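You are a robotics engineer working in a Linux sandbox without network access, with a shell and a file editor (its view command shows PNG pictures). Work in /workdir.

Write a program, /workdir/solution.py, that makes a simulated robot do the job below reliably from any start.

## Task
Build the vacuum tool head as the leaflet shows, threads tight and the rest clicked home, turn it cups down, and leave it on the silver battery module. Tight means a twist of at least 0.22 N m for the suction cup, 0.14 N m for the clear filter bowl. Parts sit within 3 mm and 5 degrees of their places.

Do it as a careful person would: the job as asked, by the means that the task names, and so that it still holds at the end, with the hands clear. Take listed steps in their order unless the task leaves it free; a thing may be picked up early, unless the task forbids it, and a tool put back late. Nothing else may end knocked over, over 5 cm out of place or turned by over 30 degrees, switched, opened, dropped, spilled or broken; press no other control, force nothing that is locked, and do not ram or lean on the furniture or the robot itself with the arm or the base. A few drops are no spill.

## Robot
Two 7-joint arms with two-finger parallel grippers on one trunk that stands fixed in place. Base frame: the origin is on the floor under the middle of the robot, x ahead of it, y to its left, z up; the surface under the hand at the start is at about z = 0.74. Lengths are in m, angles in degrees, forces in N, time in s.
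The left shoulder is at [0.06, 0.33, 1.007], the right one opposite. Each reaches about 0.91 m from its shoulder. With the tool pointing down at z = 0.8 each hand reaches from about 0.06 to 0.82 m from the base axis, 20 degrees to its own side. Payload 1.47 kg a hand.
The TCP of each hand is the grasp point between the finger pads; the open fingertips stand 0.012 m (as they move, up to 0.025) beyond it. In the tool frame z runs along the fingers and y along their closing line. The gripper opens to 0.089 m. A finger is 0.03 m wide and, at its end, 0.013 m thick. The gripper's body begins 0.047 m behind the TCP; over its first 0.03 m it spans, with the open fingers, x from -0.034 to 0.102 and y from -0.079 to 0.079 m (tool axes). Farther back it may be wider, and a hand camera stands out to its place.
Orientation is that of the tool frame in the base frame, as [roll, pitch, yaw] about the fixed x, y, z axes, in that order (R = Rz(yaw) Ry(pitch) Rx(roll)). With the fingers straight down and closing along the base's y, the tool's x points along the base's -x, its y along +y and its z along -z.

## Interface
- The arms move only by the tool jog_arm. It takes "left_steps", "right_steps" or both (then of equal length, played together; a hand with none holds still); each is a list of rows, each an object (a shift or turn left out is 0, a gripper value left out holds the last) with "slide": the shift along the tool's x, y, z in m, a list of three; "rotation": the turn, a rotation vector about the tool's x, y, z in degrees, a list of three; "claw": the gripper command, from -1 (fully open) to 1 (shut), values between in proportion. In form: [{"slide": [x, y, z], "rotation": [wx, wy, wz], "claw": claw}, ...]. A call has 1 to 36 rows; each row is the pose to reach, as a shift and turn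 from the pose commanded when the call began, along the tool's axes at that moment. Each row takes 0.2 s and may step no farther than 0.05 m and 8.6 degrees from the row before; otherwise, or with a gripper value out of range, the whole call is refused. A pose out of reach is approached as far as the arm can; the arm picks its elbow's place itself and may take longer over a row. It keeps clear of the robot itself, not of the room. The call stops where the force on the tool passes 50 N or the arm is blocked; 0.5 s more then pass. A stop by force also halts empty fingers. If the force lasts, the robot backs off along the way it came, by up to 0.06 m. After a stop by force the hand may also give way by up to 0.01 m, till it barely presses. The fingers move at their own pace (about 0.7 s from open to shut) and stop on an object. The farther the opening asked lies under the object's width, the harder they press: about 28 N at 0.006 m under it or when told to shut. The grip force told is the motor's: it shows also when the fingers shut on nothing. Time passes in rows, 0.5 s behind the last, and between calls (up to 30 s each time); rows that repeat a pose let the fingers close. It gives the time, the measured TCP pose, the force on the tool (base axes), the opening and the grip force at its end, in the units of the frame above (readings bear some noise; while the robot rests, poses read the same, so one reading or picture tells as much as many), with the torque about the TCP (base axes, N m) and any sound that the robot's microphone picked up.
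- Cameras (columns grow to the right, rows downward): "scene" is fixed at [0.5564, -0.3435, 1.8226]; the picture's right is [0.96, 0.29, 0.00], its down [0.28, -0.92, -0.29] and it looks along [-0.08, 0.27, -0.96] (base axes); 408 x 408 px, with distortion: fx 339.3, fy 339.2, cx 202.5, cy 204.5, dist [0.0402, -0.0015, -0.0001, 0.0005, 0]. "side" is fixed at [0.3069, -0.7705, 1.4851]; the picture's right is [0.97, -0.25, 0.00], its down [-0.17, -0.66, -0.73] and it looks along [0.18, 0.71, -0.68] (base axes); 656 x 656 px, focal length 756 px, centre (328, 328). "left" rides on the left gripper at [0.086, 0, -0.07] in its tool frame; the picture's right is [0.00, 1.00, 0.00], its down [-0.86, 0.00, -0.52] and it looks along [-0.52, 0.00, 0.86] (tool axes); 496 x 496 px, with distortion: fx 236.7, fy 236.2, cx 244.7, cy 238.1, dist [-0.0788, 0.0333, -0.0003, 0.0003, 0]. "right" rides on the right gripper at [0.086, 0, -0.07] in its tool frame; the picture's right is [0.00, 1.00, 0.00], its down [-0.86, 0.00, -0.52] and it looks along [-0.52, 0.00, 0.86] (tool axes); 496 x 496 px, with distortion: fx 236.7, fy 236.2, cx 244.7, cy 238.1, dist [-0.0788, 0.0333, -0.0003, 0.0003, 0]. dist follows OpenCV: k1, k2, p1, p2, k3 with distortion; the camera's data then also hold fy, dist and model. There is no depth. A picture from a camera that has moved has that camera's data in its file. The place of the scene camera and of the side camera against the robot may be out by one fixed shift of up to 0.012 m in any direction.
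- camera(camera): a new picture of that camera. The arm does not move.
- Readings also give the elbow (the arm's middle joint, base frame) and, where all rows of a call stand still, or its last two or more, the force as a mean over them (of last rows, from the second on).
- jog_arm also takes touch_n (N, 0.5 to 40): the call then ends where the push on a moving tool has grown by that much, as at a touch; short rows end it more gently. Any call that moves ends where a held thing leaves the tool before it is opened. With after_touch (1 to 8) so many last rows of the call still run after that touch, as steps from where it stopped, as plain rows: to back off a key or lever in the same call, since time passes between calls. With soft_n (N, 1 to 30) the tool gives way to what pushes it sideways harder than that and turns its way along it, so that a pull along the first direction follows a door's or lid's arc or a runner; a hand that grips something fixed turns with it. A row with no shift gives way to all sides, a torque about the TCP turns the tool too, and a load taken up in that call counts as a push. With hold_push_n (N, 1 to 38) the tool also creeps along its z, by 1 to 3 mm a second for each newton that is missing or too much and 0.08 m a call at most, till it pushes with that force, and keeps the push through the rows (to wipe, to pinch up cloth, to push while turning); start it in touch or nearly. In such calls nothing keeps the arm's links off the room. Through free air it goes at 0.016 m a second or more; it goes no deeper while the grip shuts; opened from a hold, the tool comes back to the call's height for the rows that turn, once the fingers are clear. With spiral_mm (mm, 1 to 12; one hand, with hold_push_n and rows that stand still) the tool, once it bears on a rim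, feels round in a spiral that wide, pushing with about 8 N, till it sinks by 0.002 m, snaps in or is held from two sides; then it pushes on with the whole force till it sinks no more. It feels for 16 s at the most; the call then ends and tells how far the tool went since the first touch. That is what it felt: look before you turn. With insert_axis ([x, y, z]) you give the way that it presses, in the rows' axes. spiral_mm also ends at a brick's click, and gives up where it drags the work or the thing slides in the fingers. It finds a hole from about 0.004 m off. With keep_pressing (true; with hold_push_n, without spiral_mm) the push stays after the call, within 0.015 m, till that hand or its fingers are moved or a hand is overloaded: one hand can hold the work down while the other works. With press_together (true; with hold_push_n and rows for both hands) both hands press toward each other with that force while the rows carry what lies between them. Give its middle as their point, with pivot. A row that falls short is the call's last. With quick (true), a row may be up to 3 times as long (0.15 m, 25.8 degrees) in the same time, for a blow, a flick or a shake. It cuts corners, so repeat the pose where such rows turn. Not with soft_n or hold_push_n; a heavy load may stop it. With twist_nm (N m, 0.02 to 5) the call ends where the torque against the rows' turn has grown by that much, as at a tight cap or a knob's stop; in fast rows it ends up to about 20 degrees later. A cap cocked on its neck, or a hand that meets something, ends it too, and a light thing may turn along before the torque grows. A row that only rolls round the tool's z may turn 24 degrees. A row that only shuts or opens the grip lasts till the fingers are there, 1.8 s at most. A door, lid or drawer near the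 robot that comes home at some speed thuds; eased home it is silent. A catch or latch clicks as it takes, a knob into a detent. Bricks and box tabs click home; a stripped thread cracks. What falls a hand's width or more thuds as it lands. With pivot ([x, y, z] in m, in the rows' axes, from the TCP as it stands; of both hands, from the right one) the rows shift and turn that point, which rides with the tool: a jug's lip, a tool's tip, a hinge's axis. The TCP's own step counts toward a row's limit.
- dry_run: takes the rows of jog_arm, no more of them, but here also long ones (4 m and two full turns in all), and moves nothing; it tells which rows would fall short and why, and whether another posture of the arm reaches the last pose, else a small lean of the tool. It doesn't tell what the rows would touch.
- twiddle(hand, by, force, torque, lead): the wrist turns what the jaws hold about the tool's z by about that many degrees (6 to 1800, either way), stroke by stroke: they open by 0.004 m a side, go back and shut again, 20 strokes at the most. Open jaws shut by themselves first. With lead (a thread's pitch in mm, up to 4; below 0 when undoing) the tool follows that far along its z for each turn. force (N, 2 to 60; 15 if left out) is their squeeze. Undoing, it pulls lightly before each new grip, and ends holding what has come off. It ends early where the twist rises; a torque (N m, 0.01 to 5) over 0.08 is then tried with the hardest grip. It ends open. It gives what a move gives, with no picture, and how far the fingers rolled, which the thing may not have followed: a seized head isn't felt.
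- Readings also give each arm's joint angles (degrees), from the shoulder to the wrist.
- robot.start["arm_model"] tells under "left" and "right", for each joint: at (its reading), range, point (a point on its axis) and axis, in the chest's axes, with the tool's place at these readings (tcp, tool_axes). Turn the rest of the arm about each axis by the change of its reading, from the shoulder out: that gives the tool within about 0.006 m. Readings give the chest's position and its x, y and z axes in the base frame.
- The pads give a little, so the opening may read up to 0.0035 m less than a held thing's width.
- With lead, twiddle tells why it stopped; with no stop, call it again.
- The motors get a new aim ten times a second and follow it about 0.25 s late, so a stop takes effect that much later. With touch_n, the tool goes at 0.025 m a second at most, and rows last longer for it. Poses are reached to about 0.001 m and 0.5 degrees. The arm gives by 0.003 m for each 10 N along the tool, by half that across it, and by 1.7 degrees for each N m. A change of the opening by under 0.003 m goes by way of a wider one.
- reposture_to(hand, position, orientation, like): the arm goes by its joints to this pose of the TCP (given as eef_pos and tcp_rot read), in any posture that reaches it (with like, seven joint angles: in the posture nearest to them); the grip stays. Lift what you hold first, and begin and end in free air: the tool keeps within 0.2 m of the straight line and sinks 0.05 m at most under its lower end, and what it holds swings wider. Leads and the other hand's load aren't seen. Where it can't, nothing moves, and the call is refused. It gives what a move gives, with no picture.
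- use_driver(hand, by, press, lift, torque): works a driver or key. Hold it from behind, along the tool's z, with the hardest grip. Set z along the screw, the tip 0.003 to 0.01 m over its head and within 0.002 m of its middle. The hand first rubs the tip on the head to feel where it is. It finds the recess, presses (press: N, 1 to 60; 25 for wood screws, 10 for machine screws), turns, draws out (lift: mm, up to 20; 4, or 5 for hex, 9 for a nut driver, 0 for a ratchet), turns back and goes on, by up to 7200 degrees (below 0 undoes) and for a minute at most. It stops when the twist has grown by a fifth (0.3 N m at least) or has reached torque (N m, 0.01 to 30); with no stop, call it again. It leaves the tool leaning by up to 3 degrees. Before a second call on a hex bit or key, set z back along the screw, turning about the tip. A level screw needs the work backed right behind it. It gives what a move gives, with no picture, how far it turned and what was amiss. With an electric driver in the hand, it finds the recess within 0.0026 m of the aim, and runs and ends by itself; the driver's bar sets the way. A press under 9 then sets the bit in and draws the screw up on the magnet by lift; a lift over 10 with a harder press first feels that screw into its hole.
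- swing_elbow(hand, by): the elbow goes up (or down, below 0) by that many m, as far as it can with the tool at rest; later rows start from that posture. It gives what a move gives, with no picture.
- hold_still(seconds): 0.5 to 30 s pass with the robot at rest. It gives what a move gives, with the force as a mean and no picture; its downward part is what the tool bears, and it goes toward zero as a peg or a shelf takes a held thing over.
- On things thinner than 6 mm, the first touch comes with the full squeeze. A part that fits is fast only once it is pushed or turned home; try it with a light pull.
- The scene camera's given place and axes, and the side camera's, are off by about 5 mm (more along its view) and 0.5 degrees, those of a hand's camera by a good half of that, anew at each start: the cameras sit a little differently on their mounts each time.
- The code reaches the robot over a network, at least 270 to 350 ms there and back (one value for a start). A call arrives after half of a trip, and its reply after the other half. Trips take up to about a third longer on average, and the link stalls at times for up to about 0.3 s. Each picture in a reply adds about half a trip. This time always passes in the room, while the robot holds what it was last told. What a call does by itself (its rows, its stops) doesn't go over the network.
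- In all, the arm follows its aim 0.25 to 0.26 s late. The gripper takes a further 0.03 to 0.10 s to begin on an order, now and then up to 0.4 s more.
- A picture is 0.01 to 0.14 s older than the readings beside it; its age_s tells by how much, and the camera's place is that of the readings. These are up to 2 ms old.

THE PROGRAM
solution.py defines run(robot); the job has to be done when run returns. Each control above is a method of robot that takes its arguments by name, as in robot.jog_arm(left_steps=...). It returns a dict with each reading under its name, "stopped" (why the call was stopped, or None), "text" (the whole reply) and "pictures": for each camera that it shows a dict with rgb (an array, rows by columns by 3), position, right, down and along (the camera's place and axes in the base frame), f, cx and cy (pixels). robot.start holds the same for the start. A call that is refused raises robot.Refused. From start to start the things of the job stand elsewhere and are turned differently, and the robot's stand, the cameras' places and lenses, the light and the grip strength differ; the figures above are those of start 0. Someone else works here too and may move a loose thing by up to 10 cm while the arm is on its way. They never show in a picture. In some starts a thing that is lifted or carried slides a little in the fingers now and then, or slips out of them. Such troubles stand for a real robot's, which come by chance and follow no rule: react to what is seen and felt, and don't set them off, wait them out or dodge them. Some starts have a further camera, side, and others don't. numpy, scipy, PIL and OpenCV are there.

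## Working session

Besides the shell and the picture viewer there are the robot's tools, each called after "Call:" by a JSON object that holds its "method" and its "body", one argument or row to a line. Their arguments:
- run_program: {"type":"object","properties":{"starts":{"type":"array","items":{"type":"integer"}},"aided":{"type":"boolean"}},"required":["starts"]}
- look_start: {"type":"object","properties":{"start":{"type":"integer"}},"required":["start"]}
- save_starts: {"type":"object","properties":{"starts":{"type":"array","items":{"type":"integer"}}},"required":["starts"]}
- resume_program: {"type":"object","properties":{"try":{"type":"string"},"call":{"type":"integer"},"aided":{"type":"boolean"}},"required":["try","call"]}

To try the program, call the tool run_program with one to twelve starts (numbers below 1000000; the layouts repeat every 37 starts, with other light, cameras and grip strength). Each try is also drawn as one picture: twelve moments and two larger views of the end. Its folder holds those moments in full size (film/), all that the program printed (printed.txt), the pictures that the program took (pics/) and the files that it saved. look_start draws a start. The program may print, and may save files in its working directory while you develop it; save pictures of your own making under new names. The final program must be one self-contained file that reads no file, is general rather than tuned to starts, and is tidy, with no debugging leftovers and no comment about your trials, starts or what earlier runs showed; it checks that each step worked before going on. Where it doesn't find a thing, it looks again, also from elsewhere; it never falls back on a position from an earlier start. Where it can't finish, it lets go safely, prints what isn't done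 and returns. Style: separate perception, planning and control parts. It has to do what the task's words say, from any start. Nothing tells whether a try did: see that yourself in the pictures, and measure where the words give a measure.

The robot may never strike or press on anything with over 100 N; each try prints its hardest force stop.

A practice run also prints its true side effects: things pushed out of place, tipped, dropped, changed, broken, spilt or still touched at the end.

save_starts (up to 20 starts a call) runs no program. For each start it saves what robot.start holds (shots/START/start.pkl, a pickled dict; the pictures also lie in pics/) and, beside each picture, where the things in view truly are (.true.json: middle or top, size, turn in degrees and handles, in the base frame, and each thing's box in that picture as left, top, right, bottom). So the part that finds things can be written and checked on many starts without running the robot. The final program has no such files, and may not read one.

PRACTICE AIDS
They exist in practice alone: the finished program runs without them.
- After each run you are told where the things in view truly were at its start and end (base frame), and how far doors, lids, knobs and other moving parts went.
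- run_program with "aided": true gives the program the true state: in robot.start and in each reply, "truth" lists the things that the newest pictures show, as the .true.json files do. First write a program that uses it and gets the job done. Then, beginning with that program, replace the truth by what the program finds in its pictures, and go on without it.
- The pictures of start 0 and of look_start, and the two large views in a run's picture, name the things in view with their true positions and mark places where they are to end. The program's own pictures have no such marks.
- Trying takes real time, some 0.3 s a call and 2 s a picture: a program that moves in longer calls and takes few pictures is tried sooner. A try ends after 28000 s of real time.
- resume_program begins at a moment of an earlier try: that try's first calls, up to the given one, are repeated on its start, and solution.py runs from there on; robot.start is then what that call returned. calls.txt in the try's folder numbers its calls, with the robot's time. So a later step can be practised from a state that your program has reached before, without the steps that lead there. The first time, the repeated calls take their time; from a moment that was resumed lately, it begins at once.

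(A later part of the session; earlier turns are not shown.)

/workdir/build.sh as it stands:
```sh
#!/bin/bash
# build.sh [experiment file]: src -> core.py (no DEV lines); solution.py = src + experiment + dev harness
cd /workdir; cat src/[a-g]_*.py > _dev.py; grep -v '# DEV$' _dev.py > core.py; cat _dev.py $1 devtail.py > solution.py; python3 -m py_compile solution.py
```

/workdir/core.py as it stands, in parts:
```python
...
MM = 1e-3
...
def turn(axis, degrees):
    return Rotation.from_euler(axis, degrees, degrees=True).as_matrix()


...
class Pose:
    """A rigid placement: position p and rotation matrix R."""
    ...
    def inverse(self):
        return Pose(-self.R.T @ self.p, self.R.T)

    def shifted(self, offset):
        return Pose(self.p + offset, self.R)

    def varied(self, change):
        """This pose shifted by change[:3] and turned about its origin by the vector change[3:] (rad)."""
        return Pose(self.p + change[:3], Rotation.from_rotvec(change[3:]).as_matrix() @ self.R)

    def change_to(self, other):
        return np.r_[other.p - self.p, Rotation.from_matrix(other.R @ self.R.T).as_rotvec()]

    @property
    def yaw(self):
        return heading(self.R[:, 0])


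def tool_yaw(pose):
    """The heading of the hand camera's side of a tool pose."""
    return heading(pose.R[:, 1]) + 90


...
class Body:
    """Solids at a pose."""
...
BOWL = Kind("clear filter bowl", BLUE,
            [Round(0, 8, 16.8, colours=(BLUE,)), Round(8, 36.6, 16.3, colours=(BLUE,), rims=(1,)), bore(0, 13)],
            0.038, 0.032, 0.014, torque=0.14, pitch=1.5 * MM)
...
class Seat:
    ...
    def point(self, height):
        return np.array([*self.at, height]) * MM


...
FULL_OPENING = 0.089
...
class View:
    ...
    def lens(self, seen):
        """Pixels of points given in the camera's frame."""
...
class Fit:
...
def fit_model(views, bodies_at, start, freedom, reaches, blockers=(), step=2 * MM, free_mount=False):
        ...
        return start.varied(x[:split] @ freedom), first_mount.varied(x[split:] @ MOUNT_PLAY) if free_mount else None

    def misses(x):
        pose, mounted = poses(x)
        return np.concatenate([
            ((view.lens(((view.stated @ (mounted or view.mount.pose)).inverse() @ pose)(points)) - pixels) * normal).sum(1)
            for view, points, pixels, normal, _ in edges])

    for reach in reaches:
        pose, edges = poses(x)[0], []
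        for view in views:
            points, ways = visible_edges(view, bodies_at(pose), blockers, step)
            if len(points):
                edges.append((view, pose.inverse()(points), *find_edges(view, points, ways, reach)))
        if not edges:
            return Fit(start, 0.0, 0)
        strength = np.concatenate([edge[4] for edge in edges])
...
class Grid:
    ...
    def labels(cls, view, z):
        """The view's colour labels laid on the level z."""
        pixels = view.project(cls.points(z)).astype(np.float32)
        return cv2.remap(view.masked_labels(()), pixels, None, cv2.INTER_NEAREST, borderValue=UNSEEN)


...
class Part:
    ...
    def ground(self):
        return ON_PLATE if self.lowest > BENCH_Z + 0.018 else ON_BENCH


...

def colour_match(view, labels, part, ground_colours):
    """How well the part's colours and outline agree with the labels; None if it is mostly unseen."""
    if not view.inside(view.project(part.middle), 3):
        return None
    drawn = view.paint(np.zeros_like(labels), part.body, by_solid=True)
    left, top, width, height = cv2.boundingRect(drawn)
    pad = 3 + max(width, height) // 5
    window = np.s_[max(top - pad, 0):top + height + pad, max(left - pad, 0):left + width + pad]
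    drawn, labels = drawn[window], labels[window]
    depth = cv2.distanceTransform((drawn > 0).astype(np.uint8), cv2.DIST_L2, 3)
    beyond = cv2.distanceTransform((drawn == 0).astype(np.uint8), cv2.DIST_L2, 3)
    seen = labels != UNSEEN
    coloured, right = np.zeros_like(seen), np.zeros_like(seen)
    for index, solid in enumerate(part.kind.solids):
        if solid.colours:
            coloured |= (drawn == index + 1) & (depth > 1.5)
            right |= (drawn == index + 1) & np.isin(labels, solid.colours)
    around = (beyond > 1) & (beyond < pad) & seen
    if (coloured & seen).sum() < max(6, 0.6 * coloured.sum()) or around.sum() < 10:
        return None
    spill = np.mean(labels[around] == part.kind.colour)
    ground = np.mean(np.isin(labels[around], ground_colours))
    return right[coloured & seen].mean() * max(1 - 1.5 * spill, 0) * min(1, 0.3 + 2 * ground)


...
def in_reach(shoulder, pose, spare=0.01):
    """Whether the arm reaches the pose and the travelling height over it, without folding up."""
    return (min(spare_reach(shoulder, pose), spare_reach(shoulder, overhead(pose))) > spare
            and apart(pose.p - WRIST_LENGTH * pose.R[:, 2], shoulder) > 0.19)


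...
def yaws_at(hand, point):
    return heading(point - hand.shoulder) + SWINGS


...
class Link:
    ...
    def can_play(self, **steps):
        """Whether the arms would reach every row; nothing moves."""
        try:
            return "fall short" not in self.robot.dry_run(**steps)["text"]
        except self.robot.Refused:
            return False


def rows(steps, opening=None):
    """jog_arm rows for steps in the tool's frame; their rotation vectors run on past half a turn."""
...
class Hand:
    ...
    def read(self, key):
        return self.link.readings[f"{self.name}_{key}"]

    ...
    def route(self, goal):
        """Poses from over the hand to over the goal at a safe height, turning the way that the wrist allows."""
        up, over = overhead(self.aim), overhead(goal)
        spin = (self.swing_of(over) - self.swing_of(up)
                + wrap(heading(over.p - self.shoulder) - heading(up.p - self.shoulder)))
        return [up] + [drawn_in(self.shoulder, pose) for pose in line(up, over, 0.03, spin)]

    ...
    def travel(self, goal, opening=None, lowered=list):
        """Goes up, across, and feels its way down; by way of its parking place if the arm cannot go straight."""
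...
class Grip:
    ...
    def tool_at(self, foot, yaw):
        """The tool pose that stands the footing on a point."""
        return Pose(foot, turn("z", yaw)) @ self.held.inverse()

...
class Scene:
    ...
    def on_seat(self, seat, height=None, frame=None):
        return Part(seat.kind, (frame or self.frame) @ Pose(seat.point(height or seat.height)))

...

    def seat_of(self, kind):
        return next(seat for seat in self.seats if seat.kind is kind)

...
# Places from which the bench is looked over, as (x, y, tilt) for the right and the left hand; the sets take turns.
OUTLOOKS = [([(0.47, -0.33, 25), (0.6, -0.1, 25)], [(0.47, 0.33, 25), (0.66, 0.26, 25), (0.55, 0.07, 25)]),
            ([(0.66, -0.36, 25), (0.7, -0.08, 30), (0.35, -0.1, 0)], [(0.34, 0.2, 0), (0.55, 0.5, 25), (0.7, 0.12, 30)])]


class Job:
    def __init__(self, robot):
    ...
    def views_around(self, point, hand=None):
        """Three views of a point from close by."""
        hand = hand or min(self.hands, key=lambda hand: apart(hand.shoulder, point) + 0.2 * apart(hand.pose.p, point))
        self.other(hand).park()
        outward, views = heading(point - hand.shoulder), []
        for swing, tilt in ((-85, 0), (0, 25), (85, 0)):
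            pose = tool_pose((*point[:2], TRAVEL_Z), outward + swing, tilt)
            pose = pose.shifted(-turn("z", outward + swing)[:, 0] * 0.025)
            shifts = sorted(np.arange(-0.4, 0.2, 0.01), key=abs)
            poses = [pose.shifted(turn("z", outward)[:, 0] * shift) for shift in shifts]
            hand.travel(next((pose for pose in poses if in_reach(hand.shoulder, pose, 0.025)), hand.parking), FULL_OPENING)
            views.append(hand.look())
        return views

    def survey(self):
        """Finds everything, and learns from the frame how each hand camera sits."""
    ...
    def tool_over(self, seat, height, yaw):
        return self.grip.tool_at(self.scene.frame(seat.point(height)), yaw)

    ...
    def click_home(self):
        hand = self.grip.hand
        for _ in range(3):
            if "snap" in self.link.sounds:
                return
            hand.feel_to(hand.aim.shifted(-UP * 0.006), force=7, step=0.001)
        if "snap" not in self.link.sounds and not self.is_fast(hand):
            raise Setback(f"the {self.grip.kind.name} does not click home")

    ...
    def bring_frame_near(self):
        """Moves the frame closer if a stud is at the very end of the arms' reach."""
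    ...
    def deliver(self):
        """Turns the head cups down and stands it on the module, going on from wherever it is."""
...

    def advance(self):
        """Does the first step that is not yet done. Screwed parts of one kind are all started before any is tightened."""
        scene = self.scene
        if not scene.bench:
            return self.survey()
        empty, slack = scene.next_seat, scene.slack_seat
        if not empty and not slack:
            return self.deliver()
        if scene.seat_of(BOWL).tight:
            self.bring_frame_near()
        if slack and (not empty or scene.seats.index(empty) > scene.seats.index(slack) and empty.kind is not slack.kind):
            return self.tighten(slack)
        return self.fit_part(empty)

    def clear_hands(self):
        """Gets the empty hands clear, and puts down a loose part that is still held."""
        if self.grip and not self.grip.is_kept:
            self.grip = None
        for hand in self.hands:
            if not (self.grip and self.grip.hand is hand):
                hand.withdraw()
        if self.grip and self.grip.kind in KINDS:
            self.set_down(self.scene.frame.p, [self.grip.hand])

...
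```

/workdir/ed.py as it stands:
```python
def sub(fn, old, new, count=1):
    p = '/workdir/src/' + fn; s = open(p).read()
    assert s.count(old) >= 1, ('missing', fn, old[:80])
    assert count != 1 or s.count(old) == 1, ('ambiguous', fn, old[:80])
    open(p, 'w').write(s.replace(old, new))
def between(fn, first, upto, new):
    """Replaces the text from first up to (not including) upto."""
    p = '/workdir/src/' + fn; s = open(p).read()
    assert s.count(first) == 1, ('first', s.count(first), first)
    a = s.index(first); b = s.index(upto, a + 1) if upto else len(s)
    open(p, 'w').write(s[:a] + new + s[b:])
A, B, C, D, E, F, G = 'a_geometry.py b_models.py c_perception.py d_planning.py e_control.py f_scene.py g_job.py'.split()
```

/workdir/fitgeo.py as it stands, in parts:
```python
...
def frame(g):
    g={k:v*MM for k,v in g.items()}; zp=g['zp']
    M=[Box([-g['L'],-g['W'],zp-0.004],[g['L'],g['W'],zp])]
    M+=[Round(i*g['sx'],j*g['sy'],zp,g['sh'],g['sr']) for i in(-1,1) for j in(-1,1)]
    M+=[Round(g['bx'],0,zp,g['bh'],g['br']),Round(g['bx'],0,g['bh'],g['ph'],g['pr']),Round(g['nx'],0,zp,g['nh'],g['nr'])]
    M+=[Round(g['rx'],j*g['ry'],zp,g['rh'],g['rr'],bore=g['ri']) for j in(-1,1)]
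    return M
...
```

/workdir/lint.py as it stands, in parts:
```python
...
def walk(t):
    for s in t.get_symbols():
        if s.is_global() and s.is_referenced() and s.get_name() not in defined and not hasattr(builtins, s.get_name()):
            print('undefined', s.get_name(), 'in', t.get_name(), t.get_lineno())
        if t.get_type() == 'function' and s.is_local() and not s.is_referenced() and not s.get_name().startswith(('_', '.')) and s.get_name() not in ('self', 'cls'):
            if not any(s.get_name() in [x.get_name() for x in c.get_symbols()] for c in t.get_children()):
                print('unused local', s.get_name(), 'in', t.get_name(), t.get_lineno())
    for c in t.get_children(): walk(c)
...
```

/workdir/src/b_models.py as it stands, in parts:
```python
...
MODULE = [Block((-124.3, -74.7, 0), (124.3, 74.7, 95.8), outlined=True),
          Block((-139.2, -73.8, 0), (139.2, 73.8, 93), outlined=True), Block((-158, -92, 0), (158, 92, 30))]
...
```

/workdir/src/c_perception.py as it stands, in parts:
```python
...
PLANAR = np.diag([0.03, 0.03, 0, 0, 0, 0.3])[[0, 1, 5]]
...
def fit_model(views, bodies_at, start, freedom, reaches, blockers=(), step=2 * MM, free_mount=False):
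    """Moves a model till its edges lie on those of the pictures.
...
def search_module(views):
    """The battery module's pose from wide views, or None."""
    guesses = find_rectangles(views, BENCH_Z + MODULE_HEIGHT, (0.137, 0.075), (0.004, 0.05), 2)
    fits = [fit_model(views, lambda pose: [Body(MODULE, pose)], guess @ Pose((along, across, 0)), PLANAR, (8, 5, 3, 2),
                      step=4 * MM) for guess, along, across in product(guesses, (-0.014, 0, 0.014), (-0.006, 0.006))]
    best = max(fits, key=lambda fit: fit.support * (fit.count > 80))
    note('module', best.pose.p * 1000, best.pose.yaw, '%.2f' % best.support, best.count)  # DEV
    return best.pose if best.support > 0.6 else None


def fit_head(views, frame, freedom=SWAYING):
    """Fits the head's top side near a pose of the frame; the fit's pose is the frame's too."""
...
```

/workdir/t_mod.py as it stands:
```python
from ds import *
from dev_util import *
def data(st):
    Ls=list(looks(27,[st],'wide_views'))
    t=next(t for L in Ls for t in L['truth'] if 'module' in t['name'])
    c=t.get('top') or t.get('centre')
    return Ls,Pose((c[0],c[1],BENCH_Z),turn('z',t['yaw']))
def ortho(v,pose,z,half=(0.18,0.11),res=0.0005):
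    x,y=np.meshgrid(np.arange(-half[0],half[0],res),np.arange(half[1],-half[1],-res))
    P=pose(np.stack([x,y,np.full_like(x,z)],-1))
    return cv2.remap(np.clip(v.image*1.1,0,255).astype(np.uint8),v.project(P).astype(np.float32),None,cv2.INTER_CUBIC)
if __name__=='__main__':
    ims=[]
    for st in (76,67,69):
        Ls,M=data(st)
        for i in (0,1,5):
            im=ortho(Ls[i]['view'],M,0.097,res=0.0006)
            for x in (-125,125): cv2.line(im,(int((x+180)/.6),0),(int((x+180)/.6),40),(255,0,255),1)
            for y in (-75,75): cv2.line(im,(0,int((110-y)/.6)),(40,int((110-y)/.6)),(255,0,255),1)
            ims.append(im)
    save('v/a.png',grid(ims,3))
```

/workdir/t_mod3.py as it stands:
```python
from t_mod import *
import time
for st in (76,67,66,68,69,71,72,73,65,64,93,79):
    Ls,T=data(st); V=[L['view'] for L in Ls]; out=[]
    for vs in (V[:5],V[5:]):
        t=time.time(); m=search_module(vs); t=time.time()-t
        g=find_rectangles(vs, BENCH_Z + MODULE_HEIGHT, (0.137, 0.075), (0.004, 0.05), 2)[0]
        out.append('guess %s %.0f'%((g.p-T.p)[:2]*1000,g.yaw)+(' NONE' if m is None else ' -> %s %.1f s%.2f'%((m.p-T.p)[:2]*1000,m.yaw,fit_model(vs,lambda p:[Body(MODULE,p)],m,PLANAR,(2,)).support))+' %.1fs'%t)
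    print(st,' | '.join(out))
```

```bash
cd /workdir && export OMP_NUM_THREADS=1 OPENBLAS_NUM_THREADS=1; cat > p.py <<'EOF'
from ed import *
sub(C,'''    fits = [fit_model(views, lambda pose: [Body(MODULE, pose)], guess @ Pose((along, across, 0)), PLANAR, (8, 5, 3, 2),
                      step=4 * MM) for guess, along, across in product(guesses, (-0.014, 0, 0.014), (-0.006, 0.006))]''','''    fits = [fit_model(views, lambda pose: [Body(MODULE, pose)], guess @ Pose((along, 0, 0)), PLANAR, (8, 5, 3, 2),
                      step=4 * MM) for guess, along in product(guesses, (-0.008, 0, 0.008))]''')
sub(C,'return best.pose if best.support > 0.6 else None\n\n\ndef fit_head','return best.pose if best.support > 0.55 else None\n\n\ndef fit_head')
EOF
python p.py; ./build.sh; python t_mod3.py | grep -c NONE; for d in runs/02[2356]_start*; do awk -v d=$d '/# TAKE/{n++} /SETBACK/{s=$0; sub(/.*SETBACK /,"",s); printf "%s take%d: %s\n", substr(d,6), n, substr(s,1,85)}' $d/trace.txt; done | grep -v "023_start4\|025_start56" | grep "left the tool\|no longer\|askew\|shut to"
```

```text
0
022_start11 take1: the held thing left the tool (on purpose)
022_start3 take1: the held thing left the tool (on purpose)
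022_start33 take14: the left hand shut to 0 mm instead of 40
022_start5 take2: the held thing left the tool (on purpose)
022_start5 take7: the held thing left the tool (on purpose)
022_start5 take13: the held thing left the tool (on purpose)
022_start7 take3: the held thing left the tool (on purpose)
022_start8 take2: the held thing left the tool (on purpose)
023_start0 take14: the held thing left the tool (on purpose)
023_start0 take14: the held thing left the tool (on purpose)
023_start14 take20: the held thing left the tool (on purpose)
023_start2 take12: the left hand shut to 0 mm instead of 40
023_start2 take16: the suction cup sits askew in the fingers
023_start2 take22: the held thing left the tool (on purpose)
023_start20 take1: the left hand shut to 0 mm instead of 18
023_start3 take1: the held thing left the tool (on purpose)
023_start5 take2: the held thing left the tool (on purpose)
023_start5 take7: the held thing left the tool (on purpose)
023_start5 take14: the held thing left the tool (on purpose)
023_start5 take20: the held thing left the tool (on purpose)
023_start7 take1: the held thing left the tool (on purpose)
023_start7 take4: the held thing left the tool (on purpose)
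023_start7 take8: the held thing left the tool (on purpose)
023_start7 take13: the held thing left the tool (on purpose)
023_start7 take20: the held thing left the tool (on purpose)
023_start8 take2: the held thing left the tool (on purpose)
023_start8 take5: the held thing left the tool (on purpose)
023_start8 take11: the held thing left the tool (on purpose)
023_start8 take24: the held thing left the tool (on purpose)
023_start8 take27: the held thing left the tool (on purpose)
023_start9 take1: the left hand shut to 0 mm instead of 18
025_start55 take2: the white filter sits askew in the fingers
025_start55 take9: the red spacer sits askew in the fingers
025_start58 take15: the red spacer sits askew in the fingers
025_start59 take7: the red spacer sits askew in the fingers
026_start67 take12: the left hand shut to 0 mm instead of 40
026_start73 take4: the left hand shut to 0 mm instead of 18
```

```bash
cd /workdir && for d in runs/02[02356]_start*; do awk -v d=$d '/# TAKE/{n++} /held thing left the tool/ && !/SETBACK/ {printf "%s take%d %s; ", substr(d,6), n, $4} /# in hand/{gsub(/[\[\]]/," "); if ($6>4||$6<-3) printf "%s take%d slide %s; ", substr(d,6), n, $6}' $d/trace.txt; done; echo; grep -h "# head\|# stands\|# stood" runs/026_start*/trace.txt | cut -c1-90 | head -36
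```

```text
020_start0 take7 slide 9.48; 020_start0 take7 slide 6.39; 020_start13 take3 slide 6.96; 020_start17 take2 slide 6.06; 020_start33 take10 take>rise>move; 020_start9 take4 set_down>travel>move; 022_start13 take14 deliver>stand_head>carry; 022_start9 take3 set_down>travel>move; 022_start9 take8 take>rise>move; 022_start9 take16 push_on>lower_into>travel; 023_start14 take1 bringing>bring>travel; 023_start2 take16 slide 7.77; 023_start8 take10 bringing>bring>travel; 025_start38 take11 set_down>bring>travel; 025_start55 take1 lower_into>bring>travel; 025_start55 take9 slide 8.43; 025_start55 take9 bring>travel>move; 025_start58 take14 lower_into>bring>travel; 025_start58 take15 slide 9.01; 025_start58 take15 set_down>bring>travel; 025_start59 take7 slide 8.74; 026_start65 take8 slide 9.95; 026_start66 take8 slide 6.36; 026_start66 take9 slide 13.29; 
   # head [-0.38 -0.27  0.73 -0.84 -0.17  1.23] 0.81 228
   # stood True [1.3  0.43 2.81]
   # stands [ 1.56  0.87 -0.31 -0.    0.08 -0.42] 0.89 228
   # head [-0.77  0.09  0.14 -1.09  0.87  0.24] 0.85 228
   # stood True [0.23 2.1  1.16]
   # stands [-0.33  3.19 -0.8  -0.17  0.14 -0.17] 0.92 228
   # head [ 0.05 -1.9   0.02 -0.17  0.65  0.24] 0.79 228
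   # stood True [-0.1  -0.34  3.19]
   # stands [ 0.4  -1.44 -0.35  0.39  0.33 -0.42] 0.76 228
   # head [ 0.81 -1.3  -1.29 -0.62 -0.1   0.79] 0.85 228
   # stood True [1.39 0.84 2.35]
   # stands [ 1.61  0.91 -0.66  0.11  0.3  -0.84] 0.92 228
   # head [-1.54  0.61 -0.35 -1.13  0.02  0.98] 0.83 228
   # stood True [ 1.22 -0.79  1.84]
   # stands [ 2.51 -0.25 -0.72  0.1   0.37  0.03] 0.88 228
   # head [ 0.9  -1.99 -0.31  0.39  1.86  0.89] 0.83 228
   # stood True [-0.67 -0.55  4.56]
   # stands [ 0.44 -1.13 -0.26  0.13 -0.01 -1.53] 0.89 228
   # head [ 1.11 -1.3   0.52 -0.33  1.08 -0.67] 0.82 228
   # stood True [ 1.47 -0.61  3.15]
   # stands [ 1.17 -0.73 -0.02 -0.41 -0.33  0.92] 0.86 228
   # head [-0.27 -0.58  0.88 -1.19 -0.46  0.69] 0.80 228
   # stood True [0.72 2.15 1.94]
   # stands [ 1.13  2.1  -0.53 -0.52  0.52 -0.02] 0.92 228
   # head [-0.92  0.23  0.3  -1.73  0.87  0.8 ] 0.86 228
   # stood True [1.38 1.79 1.29]
   # stands [ 2.26  1.77 -0.01 -0.02  0.39 -1.39] 0.85 228
   # head [-1.38 -0.4  -1.1  -1.19 -0.53  0.12] 0.93 228
   # stood True [ 0.04 -0.96  3.35]
   # stands [ 0.25 -0.13 -0.37 -0.41  0.18  0.49] 0.95 228
   # head [ 1.44 -3.17 -0.39 -0.33 -0.9   0.31] 0.87 228
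   # stood True [0.36 1.06 5.13]
   # stands [-1.06 -0.18 -0.11  0.21 -0.09  0.17] 0.92 228
   # head [-0.54 -0.47 -1.91 -0.72  0.26 -0.55] 0.83 228
   # stood True [-0.21  0.47  3.02]
   # stands [ 0.86  0.4  -0.68 -0.15  0.35  0.14] 0.92 228
```

```bash
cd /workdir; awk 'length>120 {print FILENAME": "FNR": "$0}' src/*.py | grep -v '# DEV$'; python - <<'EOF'
import re,ast
s=open('core.py').read(); t=ast.parse(s)
names=[n.name for n in ast.walk(t) if isinstance(n,(ast.FunctionDef,ast.ClassDef))]
print([n for n in set(names) if len(re.findall(r'\b'+n+r'\b',s))<2])
EOF
python lint.py core.py
```

```text
src/c_perception.py: 203:             ((view.lens(((view.stated @ (mounted or view.mount.pose)).inverse() @ pose)(points)) - pixels) * normal).sum(1)
src/c_perception.py: 407:         matches = [colour_match(view, labels, part, self.ground.colours) for view, labels in zip(self.views, self.labels)]
src/e_control.py: 171:         return self.link.can_play(**{f"{self.name}_steps": rows(back @ pose for pose in [*route[::3], route[-1], goal])})
src/g_job.py: 9:             ([(0.66, -0.36, 25), (0.7, -0.08, 30), (0.35, -0.1, 0)], [(0.34, 0.2, 0), (0.55, 0.5, 25), (0.7, 0.12, 30)])]
src/g_job.py: 61:             hand.travel(next((pose for pose in poses if in_reach(hand.shoulder, pose, 0.025)), hand.parking), FULL_OPENING)
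src/g_job.py: 302:         poses = [self.tool_over(seat, seat.home, yaw) for yaw in yaws_at(hand, self.scene.on_seat(seat, seat.home).pose.p)]
src/g_job.py: 560:         """Does the first step that is not yet done. Screwed parts of one kind are all started before any is tightened."""
src/g_job.py: 569:         if slack and (not empty or scene.seats.index(empty) > scene.seats.index(slack) and empty.kind is not slack.kind):
['__call__', '__matmul__']
unused local step in filled 156
unused local eye in edges 160
unused local margin in hides 191
unused local eye in paint 424
unused local pose in misses 524
unused local mounted in misses 524
unused local z in find_rectangles 572
unused local frame_at in search_frame 595
unused local dark in merit 600
unused local views in fit_head 618
unused local frame in fit_head 618
unused local freedom in fit_head 618
unused local subject in __init__ 723
unused local part in score 729
unused local part in pinpoint 757
unused local view in find 789
unused local pixel in find 789
unused local surest in distinct 810
unused local held in fit_in_hand 820
unused local freedom in fit_in_hand 820
unused local wrist in forearm_points 918
unused local hand in approaches 970
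unused local opening in approaches 970
unused local obstacles in approaches 970
unused local least_room in approaches 970
unused local frame in stud_reach 996
unused local obstacles in turning_poses 1106
unused local back in follow 1288
unused local pitch in roll 1400
unused local but in obstacles 1493
unused local views in fit_on 1543
unused local others in fit_on 1543
unused local kind in loose 1577
unused local leans_of in search_parts 1601
unused local least in search_parts 1601
unused local finder in search_parts 1601
unused local finder in update_parts 1609
unused local propped in examine 1619
unused local suits in set_down 1791
unused local touched in close_on_flange 2073
unused globals ['run']
long lines [527, 730, 1335, 1645, 1696, 1924, 2170, 2179]
```

```bash
cd /workdir && cat > p.py <<'EOF'
from ed import *
between(C,'''    def misses(x):''','''    for reach in reaches:''','''    def misses(x):
        (pose, mounted), across = poses(x), []
        for view, points, pixels, normal, _ in edges:
            in_camera = (view.stated @ (mounted or view.mount.pose)).inverse() @ pose
            across.append(((view.lens(in_camera(points)) - pixels) * normal).sum(1))
        return np.concatenate(across)

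''')
sub(C,'''        matches = [colour_match(view, labels, part, self.ground.colours) for view, labels in zip(self.views, self.labels)]
''','''        matches = [colour_match(view, labels, part, self.ground) for view, labels in zip(self.views, self.labels)]
''')
sub(C,'def colour_match(view, labels, part, ground_colours):','def colour_match(view, labels, part, ground):')
sub(C,'''    ground = np.mean(np.isin(labels[around], ground_colours))
    return right[coloured & seen].mean() * max(1 - 1.5 * spill, 0) * min(1, 0.3 + 2 * ground)''','''    bare = np.mean(np.isin(labels[around], ground.colours))
    return right[coloured & seen].mean() * max(1 - 1.5 * spill, 0) * min(1, 0.3 + 2 * bare)''')
sub(E,'''        return self.link.can_play(**{f"{self.name}_steps": rows(back @ pose for pose in [*route[::3], route[-1], goal])})
''','''        steps = [back @ pose for pose in [*route[::3], route[-1], goal]]
        return self.link.can_play(**{f"{self.name}_steps": rows(steps)})
''')
sub(G,'''OUTLOOKS = [([(0.47, -0.33, 25), (0.6, -0.1, 25)], [(0.47, 0.33, 25), (0.66, 0.26, 25), (0.55, 0.07, 25)]),
            ([(0.66, -0.36, 25), (0.7, -0.08, 30), (0.35, -0.1, 0)], [(0.34, 0.2, 0), (0.55, 0.5, 25), (0.7, 0.12, 30)])]
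''','''OUTLOOKS = [([(0.47, -0.33, 25), (0.6, -0.1, 25)],
             [(0.47, 0.33, 25), (0.66, 0.26, 25), (0.55, 0.07, 25)]),
            ([(0.66, -0.36, 25), (0.7, -0.08, 30), (0.35, -0.1, 0)],
             [(0.34, 0.2, 0), (0.55, 0.5, 25), (0.7, 0.12, 30)])]
''')
sub(G,'''            poses = [pose.shifted(turn("z", outward)[:, 0] * shift) for shift in shifts]
            hand.travel(next((pose for pose in poses if in_reach(hand.shoulder, pose, 0.025)), hand.parking), FULL_OPENING)
''','''            poses = [pose.shifted(turn("z", outward)[:, 0] * shift) for shift in shifts]
            pose = next((pose for pose in poses if in_reach(hand.shoulder, pose, 0.025)), hand.parking)
            hand.travel(pose, FULL_OPENING)
''')
sub(G,'''        hand = self.grip.hand
        poses = [self.tool_over(seat, seat.home, yaw) for yaw in yaws_at(hand, self.scene.on_seat(seat, seat.home).pose.p)]
''','''        hand, foot = self.grip.hand, self.scene.frame(seat.point(seat.home))
        poses = [self.grip.tool_at(foot, yaw) for yaw in yaws_at(hand, foot)]
''')
between(G,'    def advance(self):','    def clear_hands','''    def advance(self):
        """Does the first step that is not yet done."""
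        scene = self.scene
        if not scene.bench:
            self.survey()
        elif not scene.due_seat:
            self.deliver()
        else:
            if scene.seat_of(BOWL).tight:
                self.bring_frame_near()
            (self.tighten if scene.due_seat.height else self.fit_part)(scene.due_seat)

''')
between(F,'''    @property
    def slack_seat(self):''','    def seat_of','''    @property
    def due_seat(self):
        """The seat to work on next, if any. Screwed parts of one kind are all started before any is tightened."""
        empty = self.next_seat
        before = self.seats[:self.seats.index(empty)] if empty else self.seats
        slack = [seat for seat in before if seat.thread and not seat.tight and not (empty and seat.kind is empty.kind)]
        return slack[0] if slack else empty

''')
EOF
python p.py && ./build.sh && python lint.py core.py | grep -v 'unused local'; grep -n "slack_seat" src/*.py; cp core.py solution.py; cp core.py core8.py; grep -n "note(\|hook\|DEV" solution.py; grep -n '#' solution.py | grep -v '# ====\|# ----' | cut -c1-170
```

```text
unused globals ['run']
long lines []
24:# Geometry
206:# What the things look like
216:    colour: int         # the colour that it is found by
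219:    width: float        # where the fingers hold it
220:    grip: float         # height of the fingertips over its foot when it is held
222:    torque: float = 0   # the least twist of a tight thread; 0 if it is not screwed
224:    leans: tuple = (90, 180)    # how far from upright it can come to rest when it has fallen
260:# The frame lies turned over: z = 0 is the bench and x runs from the filter's end to the ejector's.
269:# The head's top side, cups down: z = 0 is the top of the rails, with the flange between them.
288:    height: float = None    # where its part is now; None while the seat is empty
326:# Perception
498:    support: float      # the share of the model's visible edge that the pictures bear out
499:    count: int          # how many edge points were in view
662:    score: float = 1.0      # how well its colours and edges agree with the pictures
663:    evidence: float = 0.0   # edge points that the pictures bear out, less those that they do not
874:# Planning
878:SWINGS = np.arange(-150, 151, 10)   # how far the camera may turn from pointing away from the shoulder
881:SLIDE = 0.02                                # how far a part may slide down in the fingers
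882:CARRY_Z = BENCH_Z + 0.045 + SLIDE           # the underside of a carried part stays over any other loose part
884:PICK_PLAY, RELEASE_PLAY = 0.016, 0.012      # how much wider than a part the fingers open
885:TIGHT_PLAY, BRUSH = 0.006, 0.003            # in a tight spot they open less, and may brush past things
886:PAD_INSET = 0.008                           # from the fingertips to where the pads should bear
1167:# Control
1229:        self.aim = self.pose    # estimate of the commanded pose, which rows are counted from
1474:# What is known of the things on the bench
1643:# The job
1648:# Places from which the bench is looked over, as (x, y, tilt) for the right and the left hand; the sets take turns.
1662:        self.latest, self.failed = None, []     # the approach in use, and those that ended in a setback
```

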